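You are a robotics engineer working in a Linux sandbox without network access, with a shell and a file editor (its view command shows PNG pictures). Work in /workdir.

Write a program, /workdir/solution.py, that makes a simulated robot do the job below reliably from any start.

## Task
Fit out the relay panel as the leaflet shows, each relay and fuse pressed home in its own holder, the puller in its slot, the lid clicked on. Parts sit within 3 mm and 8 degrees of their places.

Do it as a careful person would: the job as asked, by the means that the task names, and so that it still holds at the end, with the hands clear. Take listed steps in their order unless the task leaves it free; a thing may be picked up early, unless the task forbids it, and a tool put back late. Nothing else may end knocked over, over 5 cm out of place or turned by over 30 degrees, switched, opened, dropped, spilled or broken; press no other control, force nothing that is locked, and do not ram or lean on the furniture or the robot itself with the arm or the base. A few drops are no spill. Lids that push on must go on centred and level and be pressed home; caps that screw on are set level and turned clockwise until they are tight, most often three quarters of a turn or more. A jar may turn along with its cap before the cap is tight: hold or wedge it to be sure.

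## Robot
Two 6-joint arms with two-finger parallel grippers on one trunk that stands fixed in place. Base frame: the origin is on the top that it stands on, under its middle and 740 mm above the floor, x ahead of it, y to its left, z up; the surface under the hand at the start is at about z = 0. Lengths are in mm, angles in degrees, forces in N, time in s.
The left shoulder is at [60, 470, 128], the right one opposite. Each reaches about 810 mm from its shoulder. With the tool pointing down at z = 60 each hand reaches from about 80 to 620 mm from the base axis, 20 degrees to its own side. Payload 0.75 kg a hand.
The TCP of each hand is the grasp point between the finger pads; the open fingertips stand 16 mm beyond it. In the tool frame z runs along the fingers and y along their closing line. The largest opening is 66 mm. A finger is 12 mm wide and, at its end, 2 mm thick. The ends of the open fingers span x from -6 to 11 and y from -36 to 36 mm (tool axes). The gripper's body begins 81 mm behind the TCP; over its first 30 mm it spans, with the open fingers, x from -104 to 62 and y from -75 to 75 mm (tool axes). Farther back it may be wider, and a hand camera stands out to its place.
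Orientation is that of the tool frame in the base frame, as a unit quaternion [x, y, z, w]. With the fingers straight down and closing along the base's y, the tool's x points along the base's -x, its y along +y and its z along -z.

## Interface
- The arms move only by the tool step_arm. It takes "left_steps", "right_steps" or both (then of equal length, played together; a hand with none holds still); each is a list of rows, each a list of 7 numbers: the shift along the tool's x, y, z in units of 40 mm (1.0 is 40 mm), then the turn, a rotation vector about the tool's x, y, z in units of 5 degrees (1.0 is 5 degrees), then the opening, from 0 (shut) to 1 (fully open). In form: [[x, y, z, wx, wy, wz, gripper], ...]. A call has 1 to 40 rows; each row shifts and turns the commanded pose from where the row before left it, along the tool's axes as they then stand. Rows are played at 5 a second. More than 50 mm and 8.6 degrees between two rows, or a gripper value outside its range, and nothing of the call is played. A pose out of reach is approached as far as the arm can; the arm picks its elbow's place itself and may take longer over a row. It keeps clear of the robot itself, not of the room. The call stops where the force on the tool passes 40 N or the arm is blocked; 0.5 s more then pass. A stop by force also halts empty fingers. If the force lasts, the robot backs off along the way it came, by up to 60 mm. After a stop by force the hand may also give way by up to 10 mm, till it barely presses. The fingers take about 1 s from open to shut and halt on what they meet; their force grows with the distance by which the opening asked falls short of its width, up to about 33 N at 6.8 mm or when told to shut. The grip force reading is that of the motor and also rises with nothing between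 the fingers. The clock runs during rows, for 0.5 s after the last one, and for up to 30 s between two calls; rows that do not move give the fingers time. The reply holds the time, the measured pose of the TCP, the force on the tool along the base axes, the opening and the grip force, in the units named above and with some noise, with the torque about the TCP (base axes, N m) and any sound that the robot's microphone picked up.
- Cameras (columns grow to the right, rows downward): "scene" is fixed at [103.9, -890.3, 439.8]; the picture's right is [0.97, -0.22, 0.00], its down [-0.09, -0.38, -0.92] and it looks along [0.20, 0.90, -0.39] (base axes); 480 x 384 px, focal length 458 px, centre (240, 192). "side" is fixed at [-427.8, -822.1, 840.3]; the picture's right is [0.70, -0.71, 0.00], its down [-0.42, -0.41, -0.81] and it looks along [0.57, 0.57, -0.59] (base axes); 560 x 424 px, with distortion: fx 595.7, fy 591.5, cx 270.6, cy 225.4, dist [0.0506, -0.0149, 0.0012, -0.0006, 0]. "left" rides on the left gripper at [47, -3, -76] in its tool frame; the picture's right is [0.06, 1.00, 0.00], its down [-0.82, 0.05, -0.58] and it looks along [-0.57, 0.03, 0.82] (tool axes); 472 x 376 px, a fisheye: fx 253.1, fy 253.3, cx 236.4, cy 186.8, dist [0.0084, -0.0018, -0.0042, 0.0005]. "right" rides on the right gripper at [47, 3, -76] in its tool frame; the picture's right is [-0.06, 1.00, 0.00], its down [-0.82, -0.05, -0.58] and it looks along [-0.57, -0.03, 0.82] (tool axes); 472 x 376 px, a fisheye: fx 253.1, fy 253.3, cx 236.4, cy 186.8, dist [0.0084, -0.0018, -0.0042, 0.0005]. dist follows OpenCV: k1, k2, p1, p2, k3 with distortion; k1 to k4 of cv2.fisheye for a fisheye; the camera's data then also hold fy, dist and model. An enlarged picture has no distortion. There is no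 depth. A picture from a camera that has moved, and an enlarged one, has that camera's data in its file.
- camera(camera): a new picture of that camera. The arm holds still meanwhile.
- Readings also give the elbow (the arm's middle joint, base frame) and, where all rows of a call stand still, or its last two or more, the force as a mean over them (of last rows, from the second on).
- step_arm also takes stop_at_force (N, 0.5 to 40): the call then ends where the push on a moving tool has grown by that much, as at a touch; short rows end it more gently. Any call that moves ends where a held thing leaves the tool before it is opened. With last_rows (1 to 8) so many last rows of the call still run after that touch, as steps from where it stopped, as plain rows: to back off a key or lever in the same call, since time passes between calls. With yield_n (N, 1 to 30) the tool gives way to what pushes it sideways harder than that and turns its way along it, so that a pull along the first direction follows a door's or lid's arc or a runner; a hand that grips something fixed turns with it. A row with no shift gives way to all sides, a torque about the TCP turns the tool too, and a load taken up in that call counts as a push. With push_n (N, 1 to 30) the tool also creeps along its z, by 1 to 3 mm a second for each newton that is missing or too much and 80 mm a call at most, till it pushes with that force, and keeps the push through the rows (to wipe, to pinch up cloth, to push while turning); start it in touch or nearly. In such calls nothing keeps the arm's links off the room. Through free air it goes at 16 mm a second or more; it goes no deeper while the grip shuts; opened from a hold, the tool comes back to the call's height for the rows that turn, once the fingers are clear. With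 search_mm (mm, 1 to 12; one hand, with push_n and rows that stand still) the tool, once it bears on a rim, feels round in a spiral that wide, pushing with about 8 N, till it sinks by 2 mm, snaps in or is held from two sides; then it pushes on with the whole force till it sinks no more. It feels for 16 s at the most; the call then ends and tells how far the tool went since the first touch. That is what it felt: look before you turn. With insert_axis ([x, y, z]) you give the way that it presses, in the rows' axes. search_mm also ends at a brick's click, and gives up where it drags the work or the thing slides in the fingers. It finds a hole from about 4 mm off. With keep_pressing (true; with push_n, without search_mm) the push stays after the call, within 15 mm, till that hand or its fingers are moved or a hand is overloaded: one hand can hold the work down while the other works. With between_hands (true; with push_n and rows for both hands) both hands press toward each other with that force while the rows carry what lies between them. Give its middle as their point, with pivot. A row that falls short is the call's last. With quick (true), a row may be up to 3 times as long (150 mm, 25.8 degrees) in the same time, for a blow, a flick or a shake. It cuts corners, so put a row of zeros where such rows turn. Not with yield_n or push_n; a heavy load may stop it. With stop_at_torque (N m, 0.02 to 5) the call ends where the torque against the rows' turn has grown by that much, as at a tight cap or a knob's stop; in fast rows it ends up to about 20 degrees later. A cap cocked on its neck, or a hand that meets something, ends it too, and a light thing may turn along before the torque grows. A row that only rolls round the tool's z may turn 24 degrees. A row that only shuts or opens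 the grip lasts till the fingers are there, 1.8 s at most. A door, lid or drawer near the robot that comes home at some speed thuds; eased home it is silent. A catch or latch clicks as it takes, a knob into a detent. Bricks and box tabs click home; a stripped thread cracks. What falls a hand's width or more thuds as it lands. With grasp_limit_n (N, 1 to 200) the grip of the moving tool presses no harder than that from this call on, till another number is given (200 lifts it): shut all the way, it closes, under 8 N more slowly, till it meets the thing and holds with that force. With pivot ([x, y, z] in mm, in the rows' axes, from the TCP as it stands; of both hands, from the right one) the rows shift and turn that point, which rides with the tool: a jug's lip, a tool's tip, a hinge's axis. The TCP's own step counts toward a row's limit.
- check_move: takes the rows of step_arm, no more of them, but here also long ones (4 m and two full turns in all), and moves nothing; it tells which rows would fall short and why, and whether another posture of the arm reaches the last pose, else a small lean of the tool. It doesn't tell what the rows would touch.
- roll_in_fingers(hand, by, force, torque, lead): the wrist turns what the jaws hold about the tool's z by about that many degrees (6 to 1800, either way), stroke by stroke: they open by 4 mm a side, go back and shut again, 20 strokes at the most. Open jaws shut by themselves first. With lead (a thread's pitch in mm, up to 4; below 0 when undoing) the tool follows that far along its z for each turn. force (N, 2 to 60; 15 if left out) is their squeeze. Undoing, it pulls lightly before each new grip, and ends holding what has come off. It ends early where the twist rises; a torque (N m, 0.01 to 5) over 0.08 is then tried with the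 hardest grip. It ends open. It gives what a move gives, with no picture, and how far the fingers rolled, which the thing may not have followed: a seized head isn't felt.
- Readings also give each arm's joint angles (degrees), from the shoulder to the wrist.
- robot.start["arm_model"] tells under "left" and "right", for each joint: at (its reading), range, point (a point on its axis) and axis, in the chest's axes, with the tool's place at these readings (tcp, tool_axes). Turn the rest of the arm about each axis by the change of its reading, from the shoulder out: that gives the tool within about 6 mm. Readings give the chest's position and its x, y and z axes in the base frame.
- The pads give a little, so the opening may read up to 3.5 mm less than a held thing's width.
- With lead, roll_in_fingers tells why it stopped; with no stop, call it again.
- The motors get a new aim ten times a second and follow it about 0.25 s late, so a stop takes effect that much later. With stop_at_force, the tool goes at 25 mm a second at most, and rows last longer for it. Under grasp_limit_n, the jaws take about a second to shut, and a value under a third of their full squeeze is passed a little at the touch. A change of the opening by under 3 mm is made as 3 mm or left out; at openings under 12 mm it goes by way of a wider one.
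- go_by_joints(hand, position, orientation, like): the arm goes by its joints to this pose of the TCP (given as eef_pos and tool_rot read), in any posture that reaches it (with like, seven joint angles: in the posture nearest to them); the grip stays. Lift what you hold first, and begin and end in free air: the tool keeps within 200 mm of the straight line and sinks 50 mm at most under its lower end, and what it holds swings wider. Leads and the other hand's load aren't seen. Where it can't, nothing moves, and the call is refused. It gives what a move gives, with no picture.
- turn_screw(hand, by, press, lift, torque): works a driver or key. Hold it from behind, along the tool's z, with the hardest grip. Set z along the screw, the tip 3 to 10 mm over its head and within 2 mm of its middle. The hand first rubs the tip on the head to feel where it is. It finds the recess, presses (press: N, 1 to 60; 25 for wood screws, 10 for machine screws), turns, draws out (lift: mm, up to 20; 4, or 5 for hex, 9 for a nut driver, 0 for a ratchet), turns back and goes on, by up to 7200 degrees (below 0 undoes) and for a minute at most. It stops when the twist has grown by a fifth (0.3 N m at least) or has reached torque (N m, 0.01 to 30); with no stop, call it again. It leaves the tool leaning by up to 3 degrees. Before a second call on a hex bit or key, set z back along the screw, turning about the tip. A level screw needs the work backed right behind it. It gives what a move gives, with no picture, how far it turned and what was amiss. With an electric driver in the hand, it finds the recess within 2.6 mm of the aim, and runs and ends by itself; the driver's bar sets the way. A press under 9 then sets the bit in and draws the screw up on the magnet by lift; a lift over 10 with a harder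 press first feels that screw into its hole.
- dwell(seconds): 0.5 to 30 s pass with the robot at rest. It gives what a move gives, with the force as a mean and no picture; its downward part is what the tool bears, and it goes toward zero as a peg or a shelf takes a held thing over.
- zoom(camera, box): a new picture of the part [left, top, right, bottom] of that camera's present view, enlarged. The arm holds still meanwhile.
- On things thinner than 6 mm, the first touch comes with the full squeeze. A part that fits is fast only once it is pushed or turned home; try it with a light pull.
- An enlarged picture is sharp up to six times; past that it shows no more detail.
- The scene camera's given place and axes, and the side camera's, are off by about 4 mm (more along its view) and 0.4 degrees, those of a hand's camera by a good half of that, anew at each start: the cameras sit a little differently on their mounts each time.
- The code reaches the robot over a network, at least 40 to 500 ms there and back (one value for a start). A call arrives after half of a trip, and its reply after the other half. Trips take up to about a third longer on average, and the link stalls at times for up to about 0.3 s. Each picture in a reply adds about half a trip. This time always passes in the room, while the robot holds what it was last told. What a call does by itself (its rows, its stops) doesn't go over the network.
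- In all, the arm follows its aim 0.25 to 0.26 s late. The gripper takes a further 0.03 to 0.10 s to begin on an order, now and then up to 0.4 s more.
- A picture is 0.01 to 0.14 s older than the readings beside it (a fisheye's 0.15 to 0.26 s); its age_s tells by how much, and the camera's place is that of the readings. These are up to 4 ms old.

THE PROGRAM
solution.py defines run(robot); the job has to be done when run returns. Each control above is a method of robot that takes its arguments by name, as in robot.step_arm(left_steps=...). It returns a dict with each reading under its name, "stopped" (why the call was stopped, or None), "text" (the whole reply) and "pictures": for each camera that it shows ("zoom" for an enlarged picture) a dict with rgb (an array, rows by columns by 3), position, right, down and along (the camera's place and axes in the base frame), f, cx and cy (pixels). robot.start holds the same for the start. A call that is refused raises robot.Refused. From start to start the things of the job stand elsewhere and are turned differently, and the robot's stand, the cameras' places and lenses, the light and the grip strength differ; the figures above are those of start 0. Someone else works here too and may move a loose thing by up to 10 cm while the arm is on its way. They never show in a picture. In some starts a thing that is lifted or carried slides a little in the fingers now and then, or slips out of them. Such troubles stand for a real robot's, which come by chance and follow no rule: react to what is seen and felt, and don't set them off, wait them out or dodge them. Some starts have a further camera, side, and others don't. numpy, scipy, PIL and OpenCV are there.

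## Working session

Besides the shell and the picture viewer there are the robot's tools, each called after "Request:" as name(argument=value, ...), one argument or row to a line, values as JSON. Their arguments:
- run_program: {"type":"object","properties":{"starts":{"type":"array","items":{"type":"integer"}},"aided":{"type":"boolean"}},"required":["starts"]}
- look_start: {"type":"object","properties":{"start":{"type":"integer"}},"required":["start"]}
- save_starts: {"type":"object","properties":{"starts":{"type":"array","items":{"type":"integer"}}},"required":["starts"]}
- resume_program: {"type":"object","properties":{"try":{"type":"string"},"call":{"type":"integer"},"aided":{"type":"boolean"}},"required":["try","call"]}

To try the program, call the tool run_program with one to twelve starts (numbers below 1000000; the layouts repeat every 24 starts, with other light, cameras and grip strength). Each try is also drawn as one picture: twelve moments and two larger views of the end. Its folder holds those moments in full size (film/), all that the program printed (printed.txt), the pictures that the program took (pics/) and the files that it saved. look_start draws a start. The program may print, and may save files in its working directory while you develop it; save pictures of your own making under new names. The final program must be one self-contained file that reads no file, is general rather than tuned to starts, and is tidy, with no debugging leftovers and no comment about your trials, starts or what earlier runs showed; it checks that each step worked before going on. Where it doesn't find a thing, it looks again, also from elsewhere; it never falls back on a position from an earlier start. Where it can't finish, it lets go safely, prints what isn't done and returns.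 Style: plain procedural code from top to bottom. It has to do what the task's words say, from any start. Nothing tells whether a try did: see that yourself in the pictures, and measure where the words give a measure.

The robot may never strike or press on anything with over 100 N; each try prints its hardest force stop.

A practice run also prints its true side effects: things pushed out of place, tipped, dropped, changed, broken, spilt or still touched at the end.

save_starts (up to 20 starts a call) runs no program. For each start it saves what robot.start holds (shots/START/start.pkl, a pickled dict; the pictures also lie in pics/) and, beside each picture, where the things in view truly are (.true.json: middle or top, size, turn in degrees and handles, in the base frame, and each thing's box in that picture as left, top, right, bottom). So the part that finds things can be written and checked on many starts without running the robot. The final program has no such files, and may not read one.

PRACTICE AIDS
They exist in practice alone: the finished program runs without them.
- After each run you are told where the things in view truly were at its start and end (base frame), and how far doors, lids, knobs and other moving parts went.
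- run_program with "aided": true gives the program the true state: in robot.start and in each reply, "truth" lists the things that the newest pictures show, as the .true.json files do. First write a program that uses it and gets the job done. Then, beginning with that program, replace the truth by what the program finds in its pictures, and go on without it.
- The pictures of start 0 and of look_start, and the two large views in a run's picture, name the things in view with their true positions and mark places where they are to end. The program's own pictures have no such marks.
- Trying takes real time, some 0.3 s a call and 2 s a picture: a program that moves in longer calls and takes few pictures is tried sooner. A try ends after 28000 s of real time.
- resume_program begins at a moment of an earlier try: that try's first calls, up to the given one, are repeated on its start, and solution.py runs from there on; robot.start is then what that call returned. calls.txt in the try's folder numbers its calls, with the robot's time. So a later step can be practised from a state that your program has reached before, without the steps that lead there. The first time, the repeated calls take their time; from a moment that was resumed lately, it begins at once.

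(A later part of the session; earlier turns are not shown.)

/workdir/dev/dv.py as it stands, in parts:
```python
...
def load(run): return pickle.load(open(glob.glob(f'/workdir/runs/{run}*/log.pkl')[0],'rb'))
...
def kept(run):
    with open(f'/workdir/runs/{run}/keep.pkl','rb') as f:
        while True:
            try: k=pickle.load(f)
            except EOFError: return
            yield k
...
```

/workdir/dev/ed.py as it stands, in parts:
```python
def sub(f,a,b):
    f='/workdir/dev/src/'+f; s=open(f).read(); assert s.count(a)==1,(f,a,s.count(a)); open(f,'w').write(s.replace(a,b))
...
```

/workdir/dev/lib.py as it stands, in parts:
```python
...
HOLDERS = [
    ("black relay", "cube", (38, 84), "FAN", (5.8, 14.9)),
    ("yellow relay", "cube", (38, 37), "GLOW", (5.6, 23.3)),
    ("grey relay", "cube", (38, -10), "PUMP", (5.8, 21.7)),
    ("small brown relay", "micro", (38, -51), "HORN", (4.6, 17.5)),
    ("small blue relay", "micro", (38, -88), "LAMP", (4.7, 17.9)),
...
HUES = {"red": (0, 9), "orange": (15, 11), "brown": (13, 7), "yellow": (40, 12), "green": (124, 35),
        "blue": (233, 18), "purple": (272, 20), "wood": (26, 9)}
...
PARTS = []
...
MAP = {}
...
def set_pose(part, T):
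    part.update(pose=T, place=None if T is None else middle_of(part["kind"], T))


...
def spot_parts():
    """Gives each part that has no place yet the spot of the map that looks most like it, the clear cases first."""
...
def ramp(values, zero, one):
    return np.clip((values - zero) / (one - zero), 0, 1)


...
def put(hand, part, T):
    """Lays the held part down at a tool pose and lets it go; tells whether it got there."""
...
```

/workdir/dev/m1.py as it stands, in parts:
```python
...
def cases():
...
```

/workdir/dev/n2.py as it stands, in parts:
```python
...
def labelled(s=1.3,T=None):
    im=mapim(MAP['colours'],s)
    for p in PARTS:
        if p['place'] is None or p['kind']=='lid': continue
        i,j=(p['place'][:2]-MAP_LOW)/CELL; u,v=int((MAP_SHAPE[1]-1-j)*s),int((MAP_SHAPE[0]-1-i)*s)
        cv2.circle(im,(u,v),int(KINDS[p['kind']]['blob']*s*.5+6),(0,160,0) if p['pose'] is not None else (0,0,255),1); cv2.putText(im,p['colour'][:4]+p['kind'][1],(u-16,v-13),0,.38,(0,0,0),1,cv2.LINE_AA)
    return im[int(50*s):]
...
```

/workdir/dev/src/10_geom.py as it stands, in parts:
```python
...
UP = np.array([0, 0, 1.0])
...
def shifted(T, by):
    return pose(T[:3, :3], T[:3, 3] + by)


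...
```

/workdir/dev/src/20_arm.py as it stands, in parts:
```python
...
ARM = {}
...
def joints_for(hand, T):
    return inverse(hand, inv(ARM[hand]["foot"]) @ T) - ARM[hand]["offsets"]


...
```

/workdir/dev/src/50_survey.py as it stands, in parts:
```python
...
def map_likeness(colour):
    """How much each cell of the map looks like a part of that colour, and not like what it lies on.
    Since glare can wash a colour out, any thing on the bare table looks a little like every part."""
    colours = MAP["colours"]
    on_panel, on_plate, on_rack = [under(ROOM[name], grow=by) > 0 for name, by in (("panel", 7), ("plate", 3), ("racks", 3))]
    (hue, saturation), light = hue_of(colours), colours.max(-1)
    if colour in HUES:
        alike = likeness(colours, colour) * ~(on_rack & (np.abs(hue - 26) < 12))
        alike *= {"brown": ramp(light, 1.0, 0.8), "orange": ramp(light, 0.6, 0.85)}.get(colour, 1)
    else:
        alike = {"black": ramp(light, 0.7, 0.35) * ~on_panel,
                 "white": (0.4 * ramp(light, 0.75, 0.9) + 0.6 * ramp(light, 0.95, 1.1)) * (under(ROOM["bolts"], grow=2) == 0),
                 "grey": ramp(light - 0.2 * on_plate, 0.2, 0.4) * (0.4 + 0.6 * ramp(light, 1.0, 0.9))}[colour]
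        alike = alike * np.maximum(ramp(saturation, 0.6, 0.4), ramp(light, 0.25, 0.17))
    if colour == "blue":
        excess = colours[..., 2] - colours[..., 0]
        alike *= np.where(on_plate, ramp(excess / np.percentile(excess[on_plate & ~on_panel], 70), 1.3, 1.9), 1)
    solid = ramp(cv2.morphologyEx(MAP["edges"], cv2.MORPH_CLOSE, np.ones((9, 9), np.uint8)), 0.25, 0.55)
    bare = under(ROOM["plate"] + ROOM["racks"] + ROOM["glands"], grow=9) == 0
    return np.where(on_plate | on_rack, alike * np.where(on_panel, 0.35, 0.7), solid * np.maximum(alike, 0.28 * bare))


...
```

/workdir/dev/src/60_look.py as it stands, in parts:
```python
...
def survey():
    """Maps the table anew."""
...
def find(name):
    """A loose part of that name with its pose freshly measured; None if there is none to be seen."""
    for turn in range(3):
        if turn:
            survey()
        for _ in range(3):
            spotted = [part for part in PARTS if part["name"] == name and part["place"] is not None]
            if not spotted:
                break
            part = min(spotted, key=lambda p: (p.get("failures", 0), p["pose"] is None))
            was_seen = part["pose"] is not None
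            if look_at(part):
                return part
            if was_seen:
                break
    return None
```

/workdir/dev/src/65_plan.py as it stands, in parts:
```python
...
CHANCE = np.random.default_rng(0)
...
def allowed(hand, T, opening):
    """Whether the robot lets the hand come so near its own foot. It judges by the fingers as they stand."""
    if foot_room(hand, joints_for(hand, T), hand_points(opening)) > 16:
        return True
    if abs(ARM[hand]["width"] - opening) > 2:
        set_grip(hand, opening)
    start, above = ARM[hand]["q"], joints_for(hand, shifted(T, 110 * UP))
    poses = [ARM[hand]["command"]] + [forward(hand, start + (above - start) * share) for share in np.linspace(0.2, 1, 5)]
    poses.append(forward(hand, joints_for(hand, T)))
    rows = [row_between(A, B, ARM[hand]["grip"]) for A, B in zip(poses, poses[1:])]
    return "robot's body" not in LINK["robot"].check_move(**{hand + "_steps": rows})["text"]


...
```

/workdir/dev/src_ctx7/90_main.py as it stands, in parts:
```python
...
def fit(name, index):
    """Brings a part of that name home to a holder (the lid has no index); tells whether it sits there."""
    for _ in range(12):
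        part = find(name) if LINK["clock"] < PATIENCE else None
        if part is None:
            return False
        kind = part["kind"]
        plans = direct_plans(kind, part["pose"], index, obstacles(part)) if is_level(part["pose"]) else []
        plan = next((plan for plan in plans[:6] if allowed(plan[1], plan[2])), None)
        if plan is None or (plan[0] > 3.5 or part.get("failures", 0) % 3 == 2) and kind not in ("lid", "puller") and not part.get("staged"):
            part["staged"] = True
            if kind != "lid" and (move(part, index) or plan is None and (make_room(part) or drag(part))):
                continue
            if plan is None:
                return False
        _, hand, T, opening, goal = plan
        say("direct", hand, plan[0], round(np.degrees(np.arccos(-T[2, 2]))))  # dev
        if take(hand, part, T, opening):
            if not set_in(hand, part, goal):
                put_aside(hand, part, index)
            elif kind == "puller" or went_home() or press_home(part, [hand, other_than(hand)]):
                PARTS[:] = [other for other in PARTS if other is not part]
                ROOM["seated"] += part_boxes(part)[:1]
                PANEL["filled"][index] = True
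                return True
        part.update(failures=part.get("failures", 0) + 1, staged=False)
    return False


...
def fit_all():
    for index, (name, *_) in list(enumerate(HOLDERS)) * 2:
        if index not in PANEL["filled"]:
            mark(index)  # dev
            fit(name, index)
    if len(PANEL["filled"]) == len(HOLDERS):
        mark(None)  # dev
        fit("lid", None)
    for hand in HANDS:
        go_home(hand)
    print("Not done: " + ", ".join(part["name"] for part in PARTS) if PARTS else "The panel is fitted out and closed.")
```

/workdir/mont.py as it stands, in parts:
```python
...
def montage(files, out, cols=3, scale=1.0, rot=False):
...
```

```bash
cd /workdir/dev; cat src/70_insert.py; cat devlog.py
```

```text
# ---------------------------------------------------------------- taking and leaving

def hover_over(hand, T):
    """The pose over a working pose at which the opened hand is clear of everything."""
    boxes, points, hover = obstacles(), hand_points(66), shifted(T, 25 * UP)
    for height in (25, 35, 45, 60, 80, 110):
        q = joints_for(hand, shifted(T, height * UP))
        if not within_limits(q):
            break
        hover = shifted(T, height * UP)
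        if clearance(hand, q, boxes, points) > 18:
            break
    return hover


def lift_off(hand, T):
    """Takes the hand straight up from a working pose."""
    here, hover = tool_at(hand), hover_over(hand, T)
    follow(hand, line_path(hand, here, shifted(here, 9 * UP), 4) + line_path(hand, shifted(here, 9 * UP), hover), rest=0)


def ease_off(hand):
    """Takes the load off a hand that bears on something."""
    for _ in range(8):
        if ARM[hand]["force"][2] < 3.5:
            break
        play(hand, [shifted(ARM[hand]["command"], UP * np.clip(ARM[hand]["force"][2] / 8, 0.6, 3))])
    return not bearing(hand)


def holding(hand, part):
    return ARM[hand]["width"] > min(grip_width(part["kind"], part["in_hand"]), KINDS[part["kind"]]["body"][2]) - 4


def still_there(hand, part):
    """A last look from over the part, since it may have been moved while the hand was on its way."""
    kind, P = part["kind"], part["pose"]
    view = prepared(photo(hand, part["place"], 90), part["colour"])
    T = fit_part([view], kind, P, (2, 1.5, 1), (P, [0.7, 0.7, 0.7, 1, 1, 1]))
    merit = judge([view], kind, T) @ MERIT
    say("there", merit, middle_of(kind, T) - part["place"])  # dev
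    keep("there", pic=view["picture"], T=T, kind=kind, merit=merit)  # dev
    doubted, part["doubted"] = part.get("doubted"), part["place"]
    return merit > (0.35 if kind in ("lid", "puller") else 0.6) or (doubted is not None and np.linalg.norm(doubted - part["place"]) < 3)


def take(hand, part, T, opening):
    """Picks the part up; tells whether the hand holds it."""
    kind, P = part["kind"], part["pose"]
    ARM[hand]["grip"] = opening / 66
    if not travel(hand, hover_over(hand, T), rest=2) or not still_there(hand, part):
        return False
    over = apply(P, part_points(kind))[:, 2].max() - apply(T, FINGERTIP)[:, 2].min()
    slope = -T[2, 1] * T[:3, 1] * [1, 1, 0]
    if miss(hand, T, PAD)[2] > over + 14:
        go_line(hand, shifted(T, (UP + slope) * (over + 9)), 8)
    arrived = creep(hand, shifted(T, slope * over), PAD, over + 2, 1.0)
    for share in (0.66, 0.33) if np.linalg.norm(slope) > 0.05 else ():
        arrived = arrived and creep(hand, shifted(T, slope * over * share), PAD, over * share, 1.5)
    if arrived and not creep(hand, T, PAD, 0.4, 2.0):
        arrived = miss(hand, T, PAD)[2] < min(3.5, over - 2) and ease_off(hand)
    part["in_hand"] = shifted(inv(T) @ P, -(miss(hand, T, PAD) @ T[:3, :3]) * [1, 0, 1])
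    say("take", hand, arrived, miss(hand, T, PAD), opening)  # dev
    if arrived:
        set_grip(hand, 0)
        say("width", ARM[hand]["width"], grip_width(kind, part["in_hand"]))  # dev
    held = arrived and holding(hand, part) and ARM[hand]["width"] < grip_width(kind, part["in_hand"]) + 2
    if not held:
        set_grip(hand, opening)
    lift_off(hand, T)
    if held and holding(hand, part):
        wipe(part)
        part.update(doubted=None, disturbed=True)
        return True
    return False


def put(hand, part, T):
    """Lays the held part down at a tool pose and lets it go; tells whether it got there."""
    kind = part["kind"]
    hover = hover_over(hand, T)
    if not (travel(hand, shifted(hover, 8 * UP), part) and go_line(hand, shifted(T, 6 * UP), 10) and holding(hand, part)):
        return False
    creep(hand, T, PAD, 0, 3.0)
    ease_off(hand)
    set_pose(part, shifted(T, miss(hand, T, PAD) * [1, 1, 0]) @ part["in_hand"])
    set_grip(hand, grip_width(kind, part["in_hand"]) + 10)
    lift_off(hand, T)
    return True


def letting_down(hand, part):
    """A tool pose that brings a part, however askew it is held, as low as it gets over a free place."""
    boxes, choices = obstacles(part), []
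    held = apply(part["in_hand"], part_points(part["kind"]))
    spots = resting_spots(part, boxes)
    for spot in spots[CHANCE.integers(len(spots), size=600)]:
        R = tool_turn(CHANCE.uniform(0, 360), CHANCE.uniform(-55, 55))
        middle, lowest = R @ held.mean(0), (np.r_[held, FINGERTIP] @ R[2]).min()
        T = pose(R, spot - [*middle[:2], lowest])
        cost = joint_cost(hand, T, 30) + (middle[2] - lowest) / 2 + spot[2]
        if cost < np.inf:
            choices.append((cost + room_cost(hand, T, ARM[hand]["width"] + 10, boxes), len(choices), T))
    return min(choices)[2]


def put_aside(hand, part, index):
    """Gets rid of a part that is still in the hand; unless it is laid down neatly, its place is forgotten."""
    for _ in range(3):
        if not holding(hand, part):
            break
        if part["kind"] == "lid":
            plan = (0, None, part["pose"] @ inv(part["in_hand"]))
        else:
            plan = resting_plan(part, index, [(0, hand, part["in_hand"])], obstacles(part))
        if plan and put(hand, part, plan[2]):
            return
        if part["kind"] != "lid" and put(hand, part, letting_down(hand, part)):
            part["pose"] = None
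            return
    if holding(hand, part):
        here = tool_at(hand)
        go_line(hand, shifted(here, -UP * apply(here, FINGERTIP)[:, 2].min()), 5, free=False, stop_at_force=10)
        set_grip(hand, ARM[hand]["width"] + 10)
        go_line(hand, here, 5)
    say("LOST", part["name"])  # dev
    set_pose(part, None)


def move(part, index):
    """Lays a part where it can be taken to its holder from; tells whether there was a grip for that."""
    kind, P, boxes = part["kind"], part["pose"], obstacles(part)
    grips = []
    for cost, hand, T, opening in moving_grips(kind, P, boxes)[:40]:
        if sum(grip[1] == hand for grip in grips) < 6 and allowed(hand, T, opening):
            grips.append((cost + CHANCE.uniform(0, part.get("failures", 0)), hand, inv(T) @ P, T, opening))
    plan = resting_plan(part, index, grips, boxes) if grips else None
    if plan is None:
        return False
    _, (_, hand, _, T, opening), _, S = plan
    say("move", hand, plan[0], plan[1][0], round(np.degrees(np.arccos(-T[2, 2]))), middle_of(kind, S))  # dev
    if not take(hand, part, T, opening):
        part["failures"] = part.get("failures", 0) + 1
        return True
    laid = put_pose(kind, S, part["in_hand"])
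    if not put(hand, part, plan[2] if laid is None else laid):
        put_aside(hand, part, index)
    return True


def drag(part):
    """Draws a part that no grip can reach into the open under shut fingertips; tells whether there was a way."""
    kind, boxes = part["kind"], obstacles(part)
    points, upward = apply(part["pose"], part_points(kind)) + 2 * UP, np.abs(part["pose"][2, :3])
    top = part["place"] + UP * KINDS[kind]["body"][upward.argmax()] / 2 / upward.max()
    ways = []
    for heading in np.radians(np.arange(0, 360, 20)):
        shift = 45 * rz(heading)[:, 0]
        room = [distances(points + shift * share, boxes).min() for share in np.linspace(0, 1, 10)]
        if min(room) > min(room[0], 5) - 0.5 and room[-1] > 10:
            ways.append((min(room[-1], 35) - np.linalg.norm((top + shift)[:2] - [260, 250 * np.sign(top[1])]) / 4, shift))
    for _, shift in sorted(ways, key=lambda way: -way[0]):
        for hand, T, point in fingertip_poses(top, HANDS, boxes, shift):
            ARM[hand]["grip"] = 0.0
            if travel(hand, shifted(T, 32 * UP)) and go_line(hand, shifted(T, 10 * UP), 8):
                creep(hand, T, point, 2, 1.0)
                pressed = shifted(T, -5 * UP)
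                follow(hand, line_path(hand, tool_at(hand), pressed, 2) + line_path(hand, pressed, shifted(pressed, shift), 3), free=False)
                say("drag", hand, shift, miss(hand, shifted(T, shift), point))  # dev
                lift_off(hand, shifted(T, shift))
                part.update(pose=None, place=part["place"] + 0.8 * shift)
                return True
    return False


# ---------------------------------------------------------------- setting a part into its holder

def watch(hand, target, working):
    """Puts the hand's camera where it sees aslant under the other hand, which is to take the working poses."""
    other, points, choices = other_than(hand), hand_points(66), []
    boxes = obstacles(more=[b for T in working for b in arm_boxes(other, joints_for(other, T))])
    leaning = np.arctan2(*-working[0][1::-1, 2])
    ARM[hand]["grip"] = 1.0
    for bearing in np.radians(np.arange(0, 360, 15)):
        off = np.degrees(np.arccos(np.cos(bearing - leaning))) if working[0][2, 2] > -0.98 else 125
        for rise, distance in lattice([28, 36, 46], [190, 240, 300], [0])[:, :2] if off > 70 else []:
            ray = rz(bearing) @ ry(-np.radians(rise))[:, 0]
            for yaw, tilt in lattice(np.degrees(bearing) + np.array([0, 150, 180, 210]), [-25, -10, 50], [0])[:, :2]:
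                T = pose(tool_turn(yaw, tilt), 0)
                T[:3, 3] = target + ray * distance - T[:3, :3] @ LENS
                seen = apply(inv(T @ ARM[hand]["mount"]), target)
                q = joints_for(hand, T)
                if abs(seen[0]) < 0.55 * seen[2] and -0.6 * seen[2] < seen[1] < 0.5 * seen[2] and within_limits(q, JOINT_RESERVE + 2):
                    cost = 0.4 * abs(off - 125) + 0.6 * rise + 0.12 * distance + 0.1 * np.degrees(np.abs(q - ARM[hand]["q"])).max()
                    choices.append((cost, len(choices), T, q))
    around = target + lattice([-16, 16], [-16, 16], [-20, 20])
    for _, _, T, q in sorted(choices)[:200]:
        if (not behind_fingers(apply(inv(T), around), LENS, 66).any() and clearance(hand, q, boxes, points) > 30
                and travel(hand, T, rest=2, beside=True)):
            return True
    go_home(hand)
    return False


def view_on_panel(hand, target, span, colour):
    """A close view whose camera is placed by the panel's marks around the target."""
    picture = photo(hand, target, span)
    view = prepared(picture, colour, on_table=False)
    C = fine_panel(picture, inv(PANEL["pose"]) @ view["camera"], (2.5, 1.5), (0.6, 0.05), 3)[0]
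    return dict(view, camera=PANEL["pose"] @ C)


def inspect(hand, part, watched):
    """Measures how the part sits in the hand; gives how well that agrees, and the error of the hand's reckoned pose."""
    kind = part["kind"]
    target = middle_of(kind, tool_at(hand) @ part["in_hand"])
    views = [view_on_panel(h, target, span, part["colour"]) for h, span in ((hand, 100), (other_than(hand), 90))[:1 + watched]]
    tool = views[0]["camera"] @ inv(ARM[hand]["mount"])
    views[0]["free"][:] = 1
    for view in views:
        view.update(holder=tool, opening=ARM[hand]["width"])
    along_fingers = np.abs(part["in_hand"][1, :3])
    spread = np.r_[2.0 - 1.3 * along_fingers, 0.8 + 4 * along_fingers]
    poses, merits = [], []
    for slips in (lattice([0], [0, 4, -4, 8, -8, 14, -14], [0]), lattice([-4, 0, 4], np.arange(-28, 29, 8), [-4, 0, 4])):
        for x, pitch, z in slips:
            start = tool @ twist_about(PAD, [x, 0, z, 0, pitch, 0]) @ part["in_hand"]
            poses.append(fit_part(views, kind, start, (3, 2, 1.5, 1, 0.7), (start, spread)))
            merits.append(judge(views, kind, poses[-1]) @ [1, 0.3, 0.5, 0])
        if max(merits) > 0.8:
            break
    say("inspect", watched, max(merits), twist_of(inv(tool @ part["in_hand"]) @ poses[int(np.argmax(merits))]), apply(tool @ inv(tool_at(hand)), target) - target)  # dev
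    part["in_hand"] = inv(tool) @ poses[int(np.argmax(merits))]
    keep("inspect", pics=[v["picture"] for v in views], cams=[v["camera"] for v in views], tool=tool, T=tool @ part["in_hand"], kind=kind, col=part["colour"], opening=ARM[hand]["width"], merit=max(merits))  # dev
    return max(merits), tool @ inv(tool_at(hand))


def push_down(hand, T, point, least, step, most):
    """Lowers a point of the tool, and presses harder by steps once it bears on something, up to a force.
    Ends sooner if it stands so high over its place or a part is heard to go home; gives that height."""
    gained, presses = 0.0, 0
    for _ in range(45):
        before, force = miss(hand, T, point)[2], ARM[hand]["force"][2]
        if before < least or force > most or presses * step > most + 3 or went_home():
            break
        if force < 4:
            moved = nudge(hand, T, point, 1.0, slack=0.15)
        else:
            moved = nudge(hand, T, point, gained, pressing(hand, ARM[hand]["q"], point, step), slack=0.3)
        gained = np.clip(before - miss(hand, T, point)[2], 0, 1.5)
        presses += force >= 4 and gained < 1
        TRACE.append([force >= 4, *miss(hand, T, point), ARM[hand]["force"][2]])  # dev
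        if not moved:
            break
    return miss(hand, T, point)[2]


def went_home():
    """Whether a part was heard to go home, and not to come out again."""
    return [sound for sound in ["pop"] + LINK["heard"] if sound in ("snap", "click", "pop")][-1] != "pop"


def work_in(hand, part, goal):
    """Feels the part into its holder and pushes it most of the way; tells whether it seems to have gone in."""
    size = KINDS[part["kind"]]
    T, tip = goal @ inv(part["in_hand"]), apply(part["in_hand"], -size["blades"][3] * UP)
    LINK["heard"] = []
    go_line(hand, shifted(T, UP * (size["way"] + 8)), 3)
    n = LINK["robot"].n; TRACE.clear()  # dev
    if not creep(hand, T, tip, size["way"] + 3, size["aim"], 2.0):
        return False
    say("hover", LINK["robot"].n - n, miss(hand, T, tip) @ goal[:3, :3], turn_of(inv(T) @ tool_at(hand)))  # dev
    height = push_down(hand, T, tip, size["way"] - 2.2, 3, size["probe"])
    if height < size["way"] - 2.2:
        height = push_down(hand, T, tip, size["short"], 3, size["push"])
    say("work", *[np.r_[(t[1:4] @ goal[:3, :3])[:2], size["way"] - t[3], t[4]].round(1).tolist() for k, t in enumerate(TRACE) if t[0] or k + 1 == len(TRACE) or TRACE[k + 1][0]])  # dev
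    keep("work", trace=TRACE, kind=part["kind"])  # dev
    relax(hand)
    return went_home() or height < size["held"]


def stands_in(hand, part, goal, watched):
    """Whether a small fuse, which turns easily in the grip, is seen to stand upright in its slots."""
    _, error = inspect(hand, part, watched)
    off = twist_of(inv(goal) @ error @ tool_at(hand) @ part["in_hand"])
    say("stands", off)  # dev
    return went_home() or bool(np.all(np.abs(off) < [2.0, 2.0, 4.2, 14, 6, 6]))


def let_go(hand, part, T):
    """Opens as wide as the neighbours allow and takes the hand off without brushing the part."""
    width, here, boxes = grip_width(part["kind"], part["in_hand"]), tool_at(hand), obstacles(part)
    set_grip(hand, width + next((by for by in (14, 10) if room_cost(hand, shifted(here, UP), width + by + 3, boxes) < np.inf), 6))
    if abs(miss(hand, here, PAD) @ here[:3, 1]) > 1.5:
        go_line(hand, here, free=False)
    go_home(other_than(hand))
    lift_off(hand, T)


def set_in(hand, part, goal):
    """Takes the held part to its holder and works it in; tells whether it is left there."""
    kind, way, other = part["kind"], KINDS[part["kind"]]["way"], other_than(hand)
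    above = shifted(goal @ inv(part["in_hand"]), UP * (way + 12))
    if not (any(holding(hand, part) and travel(hand, shifted(above, by * UP), part) for by in (26, 17, 8))
            and go_line(hand, above, 8, rest=2) and holding(hand, part)):
        return False
    framed = above
    watched = watch(other, middle_of(kind, above @ part["in_hand"]), [above, shifted(above, -UP * (way + 12))])
    for aside in ((0, 0), (0, 0), (0, 0.6), (0, -0.6), (0.9, 0), (-0.9, 0)):
        if not holding(hand, part):
            break
        merit, error = inspect(hand, part, watched)
        aim = inv(error) @ goal @ twist([*aside, 0, 0, 0, 0])
        T = aim @ inv(part["in_hand"])
        lowest = shifted(T, UP * (max(KINDS[kind]["short"], 0) + 1))
        if merit < 0.35 or room_cost(hand, lowest, grip_width(kind, part["in_hand"]) + 6, obstacles(part)) == np.inf:
            break
        above = shifted(T, UP * (way + 12))
        if np.linalg.norm(turn_of(inv(framed) @ above)) > 6:
            framed = above
            watched = watch(other, middle_of(kind, above @ part["in_hand"]), [above, T, tool_at(hand)])
        if work_in(hand, part, aim) and (kind != "mini" or went_home() or stands_in(hand, part, goal, watched)):
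            set_pose(part, goal)
            let_go(hand, part, T)
            return True
        go_line(hand, above, 5, rest=2)
    go_home(other)
    lift_off(hand, tool_at(hand))
    return False


def press_home(part, hands):
    """Presses on the part's head with shut fingertips; tells whether it went home."""
    head = apply(part["pose"], UP * KINDS[part["kind"]]["body"][2])
    for most, (hand, T, point) in zip((30, 42, 42), fingertip_poses(head, hands, obstacles(part))):
        ARM[hand]["grip"] = 0.0
        if not (travel(hand, shifted(T, 32 * UP)) and go_line(hand, shifted(T, 12 * UP), 8)):
            continue
        creep(hand, T, point, 6, 0.8)
        TRACE.clear()  # dev
        height = push_down(hand, T, point, -2, 6, most)
        say("press", hand, round(np.degrees(np.arccos(-T[2, 2]))), np.round([t[3] for t in TRACE if t[0]], 1), miss(hand, T, point), ARM[hand]["force"], LINK["heard"])  # dev
        lift_off(hand, T)
        if went_home() or (most > 30 and abs(height) < 1.3):
            return True
        if height < -2 or height > KINDS[part["kind"]]["way"]:
            break
    return False
TRACE = []  # dev

import pickle, time, os, traceback
np.set_printoptions(precision=1, suppress=True, linewidth=200)
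LIMIT = 6300
class Late(BaseException): pass
class Proxy:
    def __init__(s, robot):
        s.r = robot; s.start = robot.start; s.Refused = robot.Refused; s.log = []; s.n = 0; s.clock = 0; s.t0 = time.time()
    def __getattr__(s, name):
        f = getattr(s.r, name)
        def call(**kw):
            s.n += 1
            if time.time() - s.t0 > LIMIT: raise Late()
            r = f(**kw)
            s.log.append(dict(n=s.n, name=name, kw=kw, r={k: v for k, v in r.items() if k != 'pictures'}))
            s.last = r; s.clock = r.get('clock', s.clock)
            if r.get('stopped') or 'out of reach' in r['text']: say('STOP', list(kw)[0], r.get('stopped'), r['text'][:150].replace('\n',' '))
            for l in r['text'].split('\n'):
                if 'sound' in l or 'heard' in l: say('SOUND', l)
            return r
        return call
KEEP = []
def say(*a):
    r = LINK['robot']; open('trace.txt', 'a').write(' '.join([f'{r.n}/{r.clock:.0f}'] + [f'{x:.2f}' if isinstance(x, (float, np.floating)) else str(x) for x in a]) + '\n')
def keep(name, **kw):
    for p in kw.get('pics', []) + ([kw['pic']] if 'pic' in kw else []):
        if 'jpg' not in p: p['jpg'] = cv2.imencode('.jpg', p['rgb'], [1, 95])[1]
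    slim = lambda p: {k: v for k, v in p.items() if k != 'rgb'}
    if 'pics' in kw: kw['pics'] = [slim(p) for p in kw['pics']]
    if 'pic' in kw: kw['pic'] = slim(kw['pic'])
    with open('keep.pkl', 'ab') as f: pickle.dump(dict(name=name, n=LINK['robot'].n, **kw), f)
def state(): return pickle.loads(pickle.dumps(dict(ARM=ARM, PANEL={k: v for k, v in PANEL.items() if k not in ('marks', 'whole', 'sights')}, ROOM=ROOM, PARTS=PARTS, MAP={k: v.astype(np.float16) if k in ('colours', 'edges') else v for k, v in MAP.items()})))
def mark(index):
    say('=====', index, HOLDERS[index][0] if index is not None else 'lid'); keep('mark', index=index, st=state())
def restore(st):
    draw_panel()
    for k, v in st.items():
        if k == 'PARTS': PARTS[:] = v
        else: globals()[k].update({a: b.astype(np.float32) if getattr(b, 'dtype', 0) == np.float16 else b for a, b in v.items()})
def kept(folder):
    with open(folder + '/keep.pkl', 'rb') as f:
        while True:
            try: yield pickle.load(f)
            except EOFError: return
def resume_at(robot, folder, index):
    LINK.update(robot=robot, heard=[]); restore([k for k in kept('/workdir/runs/' + folder) if k['name'] == 'mark' and k['index'] == index][0]['st']); note(robot.start)
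    for h in HANDS: resync(h)
real_fit = fit
def fit(name, index):
    try: return real_fit(name, index)
    except Exception:
        say('CRASH', traceback.format_exc()[-700:]); LINK['crashes'] = LINK.get('crashes', 0) + 1
        if LINK['crashes'] > 3: raise
        for h in HANDS:
            resync(h)
            if ARM[h]['grip'] < .01: set_grip(h, 40)
            go_line(h, shifted(tool_at(h), 40 * UP))
real_run = run
def run(robot):
    p = Proxy(robot); t = time.time(); c = time.process_time()
    try: globals().get('main', real_run)(p)
    except Late: print('late')
    except Exception: print(traceback.format_exc()[-100:]); say('CRASH', traceback.format_exc()[-900:])
    finally:
        pickle.dump(dict(log=p.log), open('log.pkl', 'wb'))
        print('calls', p.n, 'clock', round(p.clock), 'real', round(time.time() - t), 'cpu', round(time.process_time() - c))
```

```bash
cd /workdir/dev; cat n3.py; cat n2.py; cat ed.py; cat dv.py; cat sm.py; ls /workdir/runs | tail -8; ls /workdir/runs/033* | head -20
```

```text
from n2 import *
import time
bad=0;tot=0; ims=[]; SC={}
C=pickle.load(open('/tmp/cases.pkl','rb'))
for d,st,T in C:
    put(st); s=int(d.split('start')[1]); TT=truth(s)
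    for p in PARTS:
        if p['kind'] not in('lid','puller'): p['place']=None; p['pose']=None
    t=time.time(); spot_parts(); t=time.time()-t; out=[]
    for p in PARTS:
        if p['kind'] in('lid','puller'): continue
        ref=[m for n,m in TT if n==p['name']]
        if p['name']=='small white fuse' and T.get(p['name']) is not None: ref=[T[p['name']]]
        SC.setdefault(p['name'],[]).append(p.get('score',0))
        if p['place'] is None: out.append((p['name'],None)); continue
        if ref and min(np.linalg.norm((p['place']-m)[:2]) for m in ref)>16 and not(p['name']=='small blue fuse'): out.append((p['name'],p['place'].round().tolist(),ref[0].round().tolist(),round(p['score'],2)))
    print(d,'%.1f'%t,out)
for k,v in SC.items(): print(k,np.percentile(v,[0,10,50]))
from m1 import *
def labelled(s=1.3,T=None):
    im=mapim(MAP['colours'],s)
    for p in PARTS:
        if p['place'] is None or p['kind']=='lid': continue
        i,j=(p['place'][:2]-MAP_LOW)/CELL; u,v=int((MAP_SHAPE[1]-1-j)*s),int((MAP_SHAPE[0]-1-i)*s)
        cv2.circle(im,(u,v),int(KINDS[p['kind']]['blob']*s*.5+6),(0,160,0) if p['pose'] is not None else (0,0,255),1); cv2.putText(im,p['colour'][:4]+p['kind'][1],(u-16,v-13),0,.38,(0,0,0),1,cv2.LINE_AA)
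    return im[int(50*s):]
if __name__=='__main__':
    ims=[]
    for a in sys.argv[1:]:
        run,n=a.split(':'); k=[k for k in kept('033_start'+run) if k['name']=='map'][int(n)]; put(k['st'])
        e=cv2.resize(np.uint8(np.dstack([MAP['edges']]*3)*255)[::-1,::-1],None,fx=1.3,fy=1.3)[65:]
        ims+=[labelled(),e]
    montage(ims,'/tmp/a.png',2)
def sub(f,a,b):
    f='/workdir/dev/src/'+f; s=open(f).read(); assert s.count(a)==1,(f,a,s.count(a)); open(f,'w').write(s.replace(a,b))
def between(f,a,b,new):
    f='/workdir/dev/src/'+f; s=open(f).read(); i=s.index(a); j=s.index(b,i) if b else len(s); open(f,'w').write(s[:i]+new+s[j:])
import sys,pickle,glob; sys.path.insert(0,'/workdir'); sys.path.insert(0,'/workdir/dev')
import lib
from lib import *
from mont import montage
np.set_printoptions(precision=2,suppress=True,linewidth=200)
def load(run): return pickle.load(open(glob.glob(f'/workdir/runs/{run}*/log.pkl')[0],'rb'))
def restore(st):
    for k,v in st.items():
        g=getattr(lib,k); g.clear(); (g.update if isinstance(v,dict) else g.extend)(v)
def bgr(p,g=1): return np.ascontiguousarray((255*(p['rgb'][...,::-1]/255.)**g).astype(np.uint8))
def line(im,p,C,X,col,s=1):
    uv=(project(p,apply(inv(C),X))+.5)*s-.5
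    cv2.polylines(im,[np.round(uv*16).astype(np.int32)],False,col,1,cv2.LINE_AA,4)
def setup(run):
    D=load(run); restore(pickle.load(open('/workdir/dev/st.pkl','rb'))[int(run[9:])] if run.startswith('012') else [k for k in D['keep'] if k['name']=='state'][-1]['st'])
    for k in D['keep']:
        if 'pic' in k: k['pic'].setdefault('opening',66.)
    for h in HANDS:
        if 'tint' not in ARM[h]: ARM[h]['tint']=table_tint([k['pic'] for k in D['keep'] if k['name'] in('cal','survey') and k['pic']['hand']==h])
    return D
def mapim(M,s=1): 
    im=np.uint8(np.clip(M[::-1,::-1,::-1]*190,0,255)); return np.ascontiguousarray(im if s==1 else cv2.resize(im,None,fx=s,fy=s,interpolation=cv2.INTER_CUBIC))

KIND={h[0]:h[1] for h in HOLDERS}
def colour(n): return 'white' if 'puller' in n else n.split()[-2]
def overlay(view,kind,T,span=60,size=200,g=.8):
    p=view['picture']; C=view['camera']; c=middle_of(kind,T); x=apply(inv(C),c); uv=project(p,x); k=size/(p['f']*span/np.linalg.norm(x))
    M=np.array([[k,0,size/2-k*uv[0]],[0,k,size/2-k*uv[1]]]); im=cv2.warpAffine(bgr(p,g),M,(size,size),flags=cv2.INTER_AREA if k<1 else cv2.INTER_CUBIC)
    m,a,l,o,rim,bl=seen_edges(kind,apply(inv(T),C[:3,3]))
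    for mi,ai,li,r,b in zip(m,a,l,rim,bl):
        e=project(p,apply(inv(C)@T,[mi-ai*li*.3,mi+ai*li*.3]))@M[:,:2].T+M[:,2]
        cv2.line(im,*[tuple(int(v) for v in np.round(q*16)) for q in e],(0,255,0) if r else (255,0,255) if b else (255,255,0),1,cv2.LINE_AA,4)
    return im
def kept(run):
    with open(f'/workdir/runs/{run}/keep.pkl','rb') as f:
        while True:
            try: k=pickle.load(f)
            except EOFError: return
            yield k
def rgb(p):
    if 'rgb' not in p: p['rgb']=cv2.imdecode(p['jpg'],1)
    return p
def state_at(run,n):
    """restores the last mark before call n and replays looks"""
    K=[k for k in kept(run) if k['n']<=n]; m=[k for k in K if k['name'] in('mark','map')][-1]
    draw_panel(); st=m['st']
    for k,v in st.items():
        if k=='PARTS': PARTS[:]=v
        else: getattr(lib,k).update({a:b.astype(np.float32) if getattr(b,'dtype',0)==np.float16 else b for a,b in v.items()})
    L=pickle.load(open(f'/workdir/runs/{run}/log.pkl','rb'))['log']; LINK.update(heard=[])
    r=[e['r'] for e in L if e['n']<=n and 'left_eef_pos' in e['r']][-1]; note(r)
    return K,L
import json
def truth(s):
    T={}
    for f in glob.glob(f'/workdir/shots/{s}/pics/*.true.json'):
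        J=json.load(open(f)); J=J if isinstance(J,list) else J.get('things',J)
        for t in J:
            m=t.get('centre')
            if m is not None: T[(t['name'],tuple(np.round(m)))]=np.array(m)
    return [(n,m) for (n,_),m in T.items()]
import sys,re,glob
# one line per start: per part calls and events
for d in sorted(glob.glob(f'/workdir/runs/{sys.argv[1]}_start*'),key=lambda s:int(s.split('start')[1])):
    out=[]; cur=None
    for l in open(d+'/trace.txt'):
        m=re.match(r'(\d+)/\d+ (.*)',l)
        if not m: continue
        t=m.group(2); w=t.split()[0]
        if w=='=====': cur=[t.split()[1],'']; out.append(cur); continue
        if cur is None: continue
        c={'move':'m','direct':'D','work':'w','press':'p','SURVEY':'S','LOST':'L','drag':'g','CRASH':'!','STOP':'X','REFUSED':'R'}.get(w,'')
        if w=='take' and 'False' in t: c='f'
        if w=='SOUND' and 'pop' in t: c='P'
        if w=='SOUND' and 'thud' in t: c='T'
        cur[1]+=c
    print(d.split('start')[1],' '.join(f'{a}:{b}' for a,b in out if b not in ('Dw','mDw','Dwp','mDwp')))
033_start6
033_start7
033_start8
033_start9
034_start0
034_start1
035_start0
035_start1
/workdir/runs/033_start0:
calls.txt
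film
film.png
keep.pkl
log.pkl
pics
printed.txt
solution.py
trace.txt

/workdir/runs/033_start1:
calls.txt
film
film.png
keep.pkl
log.pkl
pics
printed.txt
solution.py
```

```bash
cd /workdir/dev; sed -i "s/round(p\['score'\],2)/round(p.get('score',0),2)/" n3.py
cat > /tmp/ed2.py <<'EOF'
import sys; sys.path.insert(0,'/workdir/dev')
from ed import *
sub('90_main.py','''        plan = next((plan for plan in plans[:6] if allowed(plan[1], plan[2])), None)
''','''        plans.sort(key=lambda plan: plan[0] + CHANCE.uniform(0, part.get("failures", 0)))
        plan = next((plan for plan in plans[:6] if allowed(*plan[1:4])), None)
''')
sub('90_main.py','list(enumerate(HOLDERS)) * 2','list(enumerate(HOLDERS)) * 3')
sub('60_look.py','''part = min(spotted, key=lambda p: (p.get("failures", 0), p["pose"] is None))''','''part = max(spotted, key=lambda p: (p.get("disturbed", False), p["pose"] is not None))''')
sub('70_insert.py','''    set_pose(part, None)


def move''','''    set_pose(part, None)
    survey()


def move''')
sub('65_plan.py','''    start, above = ARM[hand]["q"], joints_for(hand, shifted(T, 110 * UP))
    poses''','''    start, above = ARM[hand]["q"], joints_for(hand, shifted(T, 110 * UP))
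    if not np.all(np.isfinite(above)):
        return False
    poses''')
EOF
python3 /tmp/ed2.py; python3 build.py devlog.py; python3 n3.py; python3 sm.py 033
```

```text
028_start0 2.0 [('yellow relay', [118.0, 128.0, 14.0], [329.0, -166.0, 20.0], 0), ('small blue relay', [416.0, -344.0, 8.0], [378.0, -448.0, 8.0], 0), ('large blue fuse', [386.0, -452.0, 4.0], [412.0, -346.0, 4.0], 0), ('small yellow fuse', [338.0, -184.0, 2.0], [107.0, 131.0, 3.0], 0)]
028_start1 1.9 []
028_start2 2.0 [('small blue relay', [426.0, -50.0, 8.0], [438.0, -356.0, 8.0], 0), ('large blue fuse', [448.0, -354.0, 4.0], [427.0, -55.0, 4.0], 0), ('large orange fuse', [182.0, 376.0, 4.0], [260.0, -167.0, 10.0], 0), ('small orange fuse', [262.0, -174.0, 2.0], [180.0, 379.0, 3.0], 0), ('small white fuse', [210.0, -20.0, 2.0], [414.0, 443.0, 2.0], 0)]
028_start3 1.9 [('small blue relay', [376.0, -118.0, 8.0], [139.0, -330.0, 8.0], 0), ('large blue fuse', [136.0, -330.0, 4.0], [368.0, -118.0, 4.0], 0)]
028_start4 1.9 []
028_start5 1.9 [('small blue relay', [368.0, -328.0, 8.0], [371.0, -421.0, 8.0], 0), ('large blue fuse', [378.0, -422.0, 4.0], [367.0, -336.0, 4.0], 0)]
028_start6 1.9 [('grey relay', [318.0, 518.0, 14.0], [361.0, -144.0, 14.0], 0), ('small white fuse', [678.0, 312.0, 2.0], [318.0, 519.0, 3.0], 0)]
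028_start9 1.9 [('small blue relay', [520.0, -274.0, 8.0], [343.0, -80.0, 13.0], 0), ('large blue fuse', [340.0, -92.0, 4.0], [517.0, -268.0, 4.0], 0)]
033_start0 1.9 [('yellow relay', [116.0, 128.0, 14.0], [329.0, -166.0, 20.0], 0), ('small blue relay', [416.0, -342.0, 8.0], [378.0, -448.0, 8.0], 0), ('large blue fuse', [386.0, -452.0, 4.0], [412.0, -346.0, 4.0], 0), ('small yellow fuse', [338.0, -184.0, 2.0], [107.0, 131.0, 3.0], 0)]
033_start1 1.9 []
033_start10 2.0 [('small blue relay', [172.0, -222.0, 8.0], [408.0, -297.0, 8.0], 0), ('large blue fuse', [412.0, -296.0, 4.0], [178.0, -218.0, 4.0], 0), ('small red fuse', [18.0, 164.0, 2.0], [199.0, 10.0, 3.0], 0)]
033_start11 2.0 [('small blue relay', [154.0, -202.0, 8.0], [173.0, -113.0, 8.0], 0), ('large blue fuse', [160.0, -118.0, 4.0], [163.0, -197.0, 4.0], 0)]
033_start2 2.0 [('small blue relay', [428.0, -48.0, 8.0], [438.0, -356.0, 8.0], 0), ('large blue fuse', [448.0, -354.0, 4.0], [427.0, -55.0, 4.0], 0), ('large orange fuse', [182.0, 376.0, 4.0], [260.0, -167.0, 10.0], 0), ('small orange fuse', [264.0, -174.0, 2.0], [180.0, 379.0, 3.0], 0), ('small white fuse', [212.0, -18.0, 2.0], [414.0, 443.0, 2.0], 0)]
033_start3 1.9 [('small blue relay', [376.0, -118.0, 8.0], [139.0, -330.0, 8.0], 0), ('large blue fuse', [136.0, -330.0, 4.0], [368.0, -118.0, 4.0], 0)]
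033_start4 2.0 []
033_start5 1.9 [('small blue relay', [368.0, -328.0, 8.0], [371.0, -421.0, 8.0], 0), ('large blue fuse', [378.0, -422.0, 4.0], [367.0, -336.0, 4.0], 0)]
033_start6 1.9 [('grey relay', [218.0, -390.0, 14.0], [361.0, -144.0, 14.0], 0), ('small white fuse', [678.0, 312.0, 2.0], [318.0, 519.0, 3.0], 0)]
033_start7 2.0 [('small blue relay', [178.0, 240.0, 8.0], [142.0, -284.0, 8.0], 0), ('large blue fuse', [128.0, -288.0, 4.0], [299.0, -218.0, 10.0], 0)]
033_start8 1.9 [('small blue relay', [50.0, 142.0, 8.0], [62.0, -217.0, 8.0], 0), ('large blue fuse', [58.0, -226.0, 4.0], [211.0, -414.0, 4.0], 0)]
033_start9 1.9 [('small blue relay', [520.0, -274.0, 8.0], [343.0, -80.0, 13.0], 0), ('large blue fuse', [340.0, -92.0, 4.0], [517.0, -268.0, 4.0], 0)]
black relay [0. 0. 0.]
yellow relay [0. 0. 0.]
grey relay [0. 0. 0.]
small brown relay [0. 0. 0.]
small blue relay [0. 0. 0.]
large blue fuse [0. 0. 0.]
large orange fuse [0. 0. 0.]
large red fuse [0. 0. 0.]
large green fuse [0. 0. 0.]
small orange fuse [0. 0. 0.]
small red fuse [0. 0. 0.]
small blue fuse [0. 0. 0.]
small yellow fuse [0. 0. 0.]
small green fuse [0. 0. 0.]
small white fuse [0. 0. 0.]
small purple fuse [0. 0. 0.]
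0 3:mSDw 5:mDmDwXp 6:gmmmDw 10:mXLmDwp 12:SDwp 14:mDwwp 18:Dww
1 0:SmmDwp 6:mDDwp 13:Sg 16:Dwwwp 17:mDww 13:mDwpmDwp
2 11:Dww
3 8:mDmDmDmDmDmD 17:mDDmDw 8:mDmDXTLSmDmDmmDm
4 0:mSDwp 5:mDDw 6:mDXTLSmDwp 13:mDwww 15:SmDw
5 8:mDwwp 12:mDww 14:Dwwp
6 0:mDDfmfDfDfmfDfDfmfDfD 2:SS 4:mSmmmmmmmmmmm 8:mmmmmmmmmmmm 18:mmmmmmmmmmmm 0:mfmDwp 2:SDw 18:m
7 1:mSDwp 3:gmDw 7:Dww 11:mDwwp 17:mDwpgmDwp
8 0:gDw 6:mDww 7:mDwpp 10:mDwwwp 13: 16:gDwpmDwp 18:Dwww 13:
9 6:mDDmDDDmDDDm 9:mXmXmXmXmXmDwp 16:mDwwp 6:DDDmDDDmDDDm
10 0:ggmXLSmDwp 5:mDwXp 6:mDww 7:XXXRRRXRRRRRRXRRRRRRRRXXXRRRRRRRXRRRXRRRXRRXXXmDw 15:SmDDwp
11 2:mSmDwp 5:mDwwp 6:mDmDmDmDmDmD 11:mXLmDwp 12:gmDwXwp 16:SmDw 6:mDmDmDmDmDmD
```

```bash
cd /workdir/dev; cat > n4.py <<'EOF'
from n2 import *
C=pickle.load(open('/tmp/cases.pkl','rb'))
ims=[]
for d,st,T in C:
    if d not in sys.argv[1:]: continue
    put(st)
    for p in PARTS:
        if p['kind'] not in('lid','puller'): p['place']=None; p['pose']=None
    spot_parts()
    e=cv2.resize(np.uint8(np.dstack([MAP['edges']]*3)*255)[::-1,::-1],None,fx=1.3,fy=1.3)[65:]
    ims+=[labelled(),e]
montage(ims,'/tmp/a.png',2)
EOF
python3 n4.py 033_start6 033_start10
```

```text
(no output)
```

View /tmp/a.png

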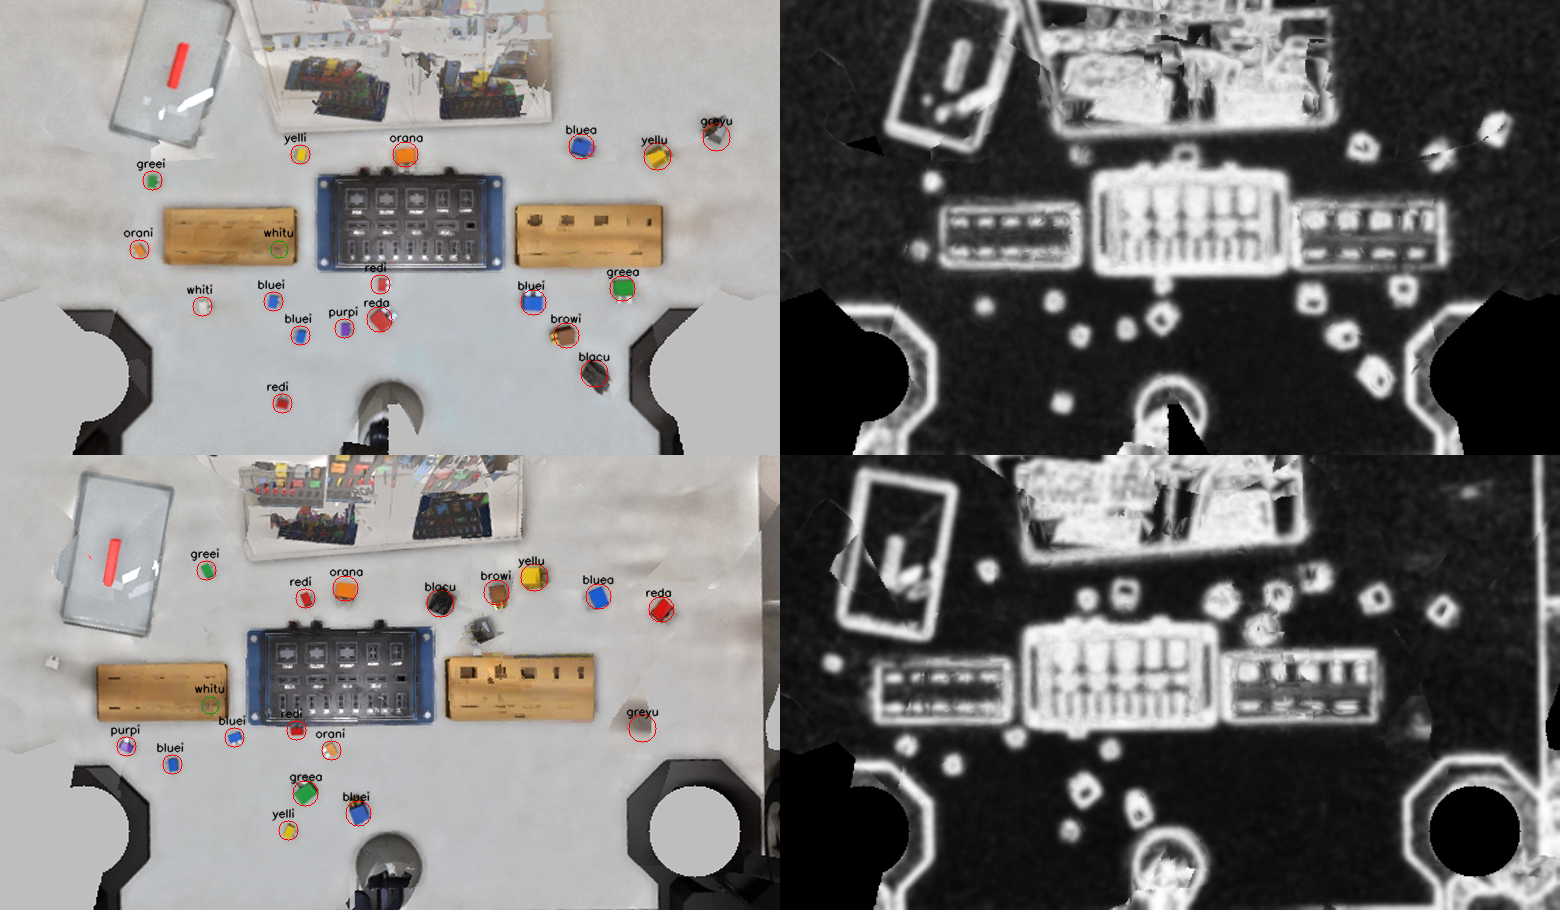

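```bash
cd /workdir/dev; cat > /tmp/ed3.py <<'EOF'
import sys; sys.path.insert(0,'/workdir/dev')
from ed import *
sub('50_survey.py','''    solid = ramp(cv2.morphologyEx(MAP["edges"], cv2.MORPH_CLOSE, np.ones((9, 9), np.uint8)), 0.25, 0.55)
''','''    edges = cv2.morphologyEx(MAP["edges"], cv2.MORPH_CLOSE, np.ones((9, 9), np.uint8))
    solid = ramp(edges, 0.25, 0.55) if colour in HUES else ramp(edges, 0.4, 0.75)
''')
EOF
python3 /tmp/ed3.py; python3 build.py devlog.py; python3 n3.py | grep -v '\[0. 0. 0.\]' | sed -e "s/('small blue relay'[^)]*),\? \?//; s/('large blue fuse'[^)]*),\? \?//"; python3 n2.py 1:1 1:2
```

```text
028_start0 1.9 [('yellow relay', [118.0, 128.0, 14.0], [329.0, -166.0, 20.0], 0), ('small yellow fuse', [338.0, -184.0, 2.0], [107.0, 131.0, 3.0], 0)]
028_start1 1.9 []
028_start2 1.9 [('large orange fuse', [182.0, 376.0, 4.0], [260.0, -167.0, 10.0], 0), ('small orange fuse', [262.0, -174.0, 2.0], [180.0, 379.0, 3.0], 0), ('small white fuse', [344.0, 128.0, 2.0], [414.0, 443.0, 2.0], 0)]
028_start3 1.9 []
028_start4 1.9 []
028_start5 2.0 []
028_start6 2.0 [('grey relay', [380.0, -150.0, 14.0], [361.0, -144.0, 14.0], 0)]
028_start9 1.9 []
033_start0 1.8 [('yellow relay', [116.0, 128.0, 14.0], [329.0, -166.0, 20.0], 0), ('small yellow fuse', [338.0, -184.0, 2.0], [107.0, 131.0, 3.0], 0)]
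033_start1 2.0 []
033_start10 1.9 [('small red fuse', [18.0, 164.0, 2.0], [199.0, 10.0, 3.0], 0)]
033_start11 1.9 []
033_start2 1.9 [('large orange fuse', [182.0, 376.0, 4.0], [260.0, -167.0, 10.0], 0), ('small orange fuse', [264.0, -174.0, 2.0], [180.0, 379.0, 3.0], 0), ('small white fuse', [346.0, 128.0, 2.0], [414.0, 443.0, 2.0], 0)]
033_start3 1.9 []
033_start4 2.0 []
033_start5 2.0 []
033_start6 2.0 [('grey relay', [380.0, -150.0, 14.0], [361.0, -144.0, 14.0], 0)]
033_start7 2.0 []
033_start8 2.0 []
033_start9 1.8 []
```

```bash
cd /workdir/dev; cat > n5.py <<'EOF'
from n2 import *
C=pickle.load(open('/tmp/cases.pkl','rb'))
ims=[]
for d,st,T in C:
    if d != '033_start2': continue
    put(st)
    for p in PARTS:
        if p['kind'] not in('lid','puller'): p['place']=None; p['pose']=None
    spot_parts(); ims+=[labelled()]
for run,n in ((1,1),(1,2),(6,2)):
    k=[k for k in kept(f'033_start{run}') if k['name']=='map'][n]; put(k['st'])
    for p in PARTS:
        if p['kind'] not in('lid','puller'): p['place']=None; p['pose']=None
    MAP['wrong']=[]; spot_parts(); ims+=[labelled()]
montage(ims,'/tmp/a.png',2)
EOF
python3 n5.py
```

```text
(no output)
```

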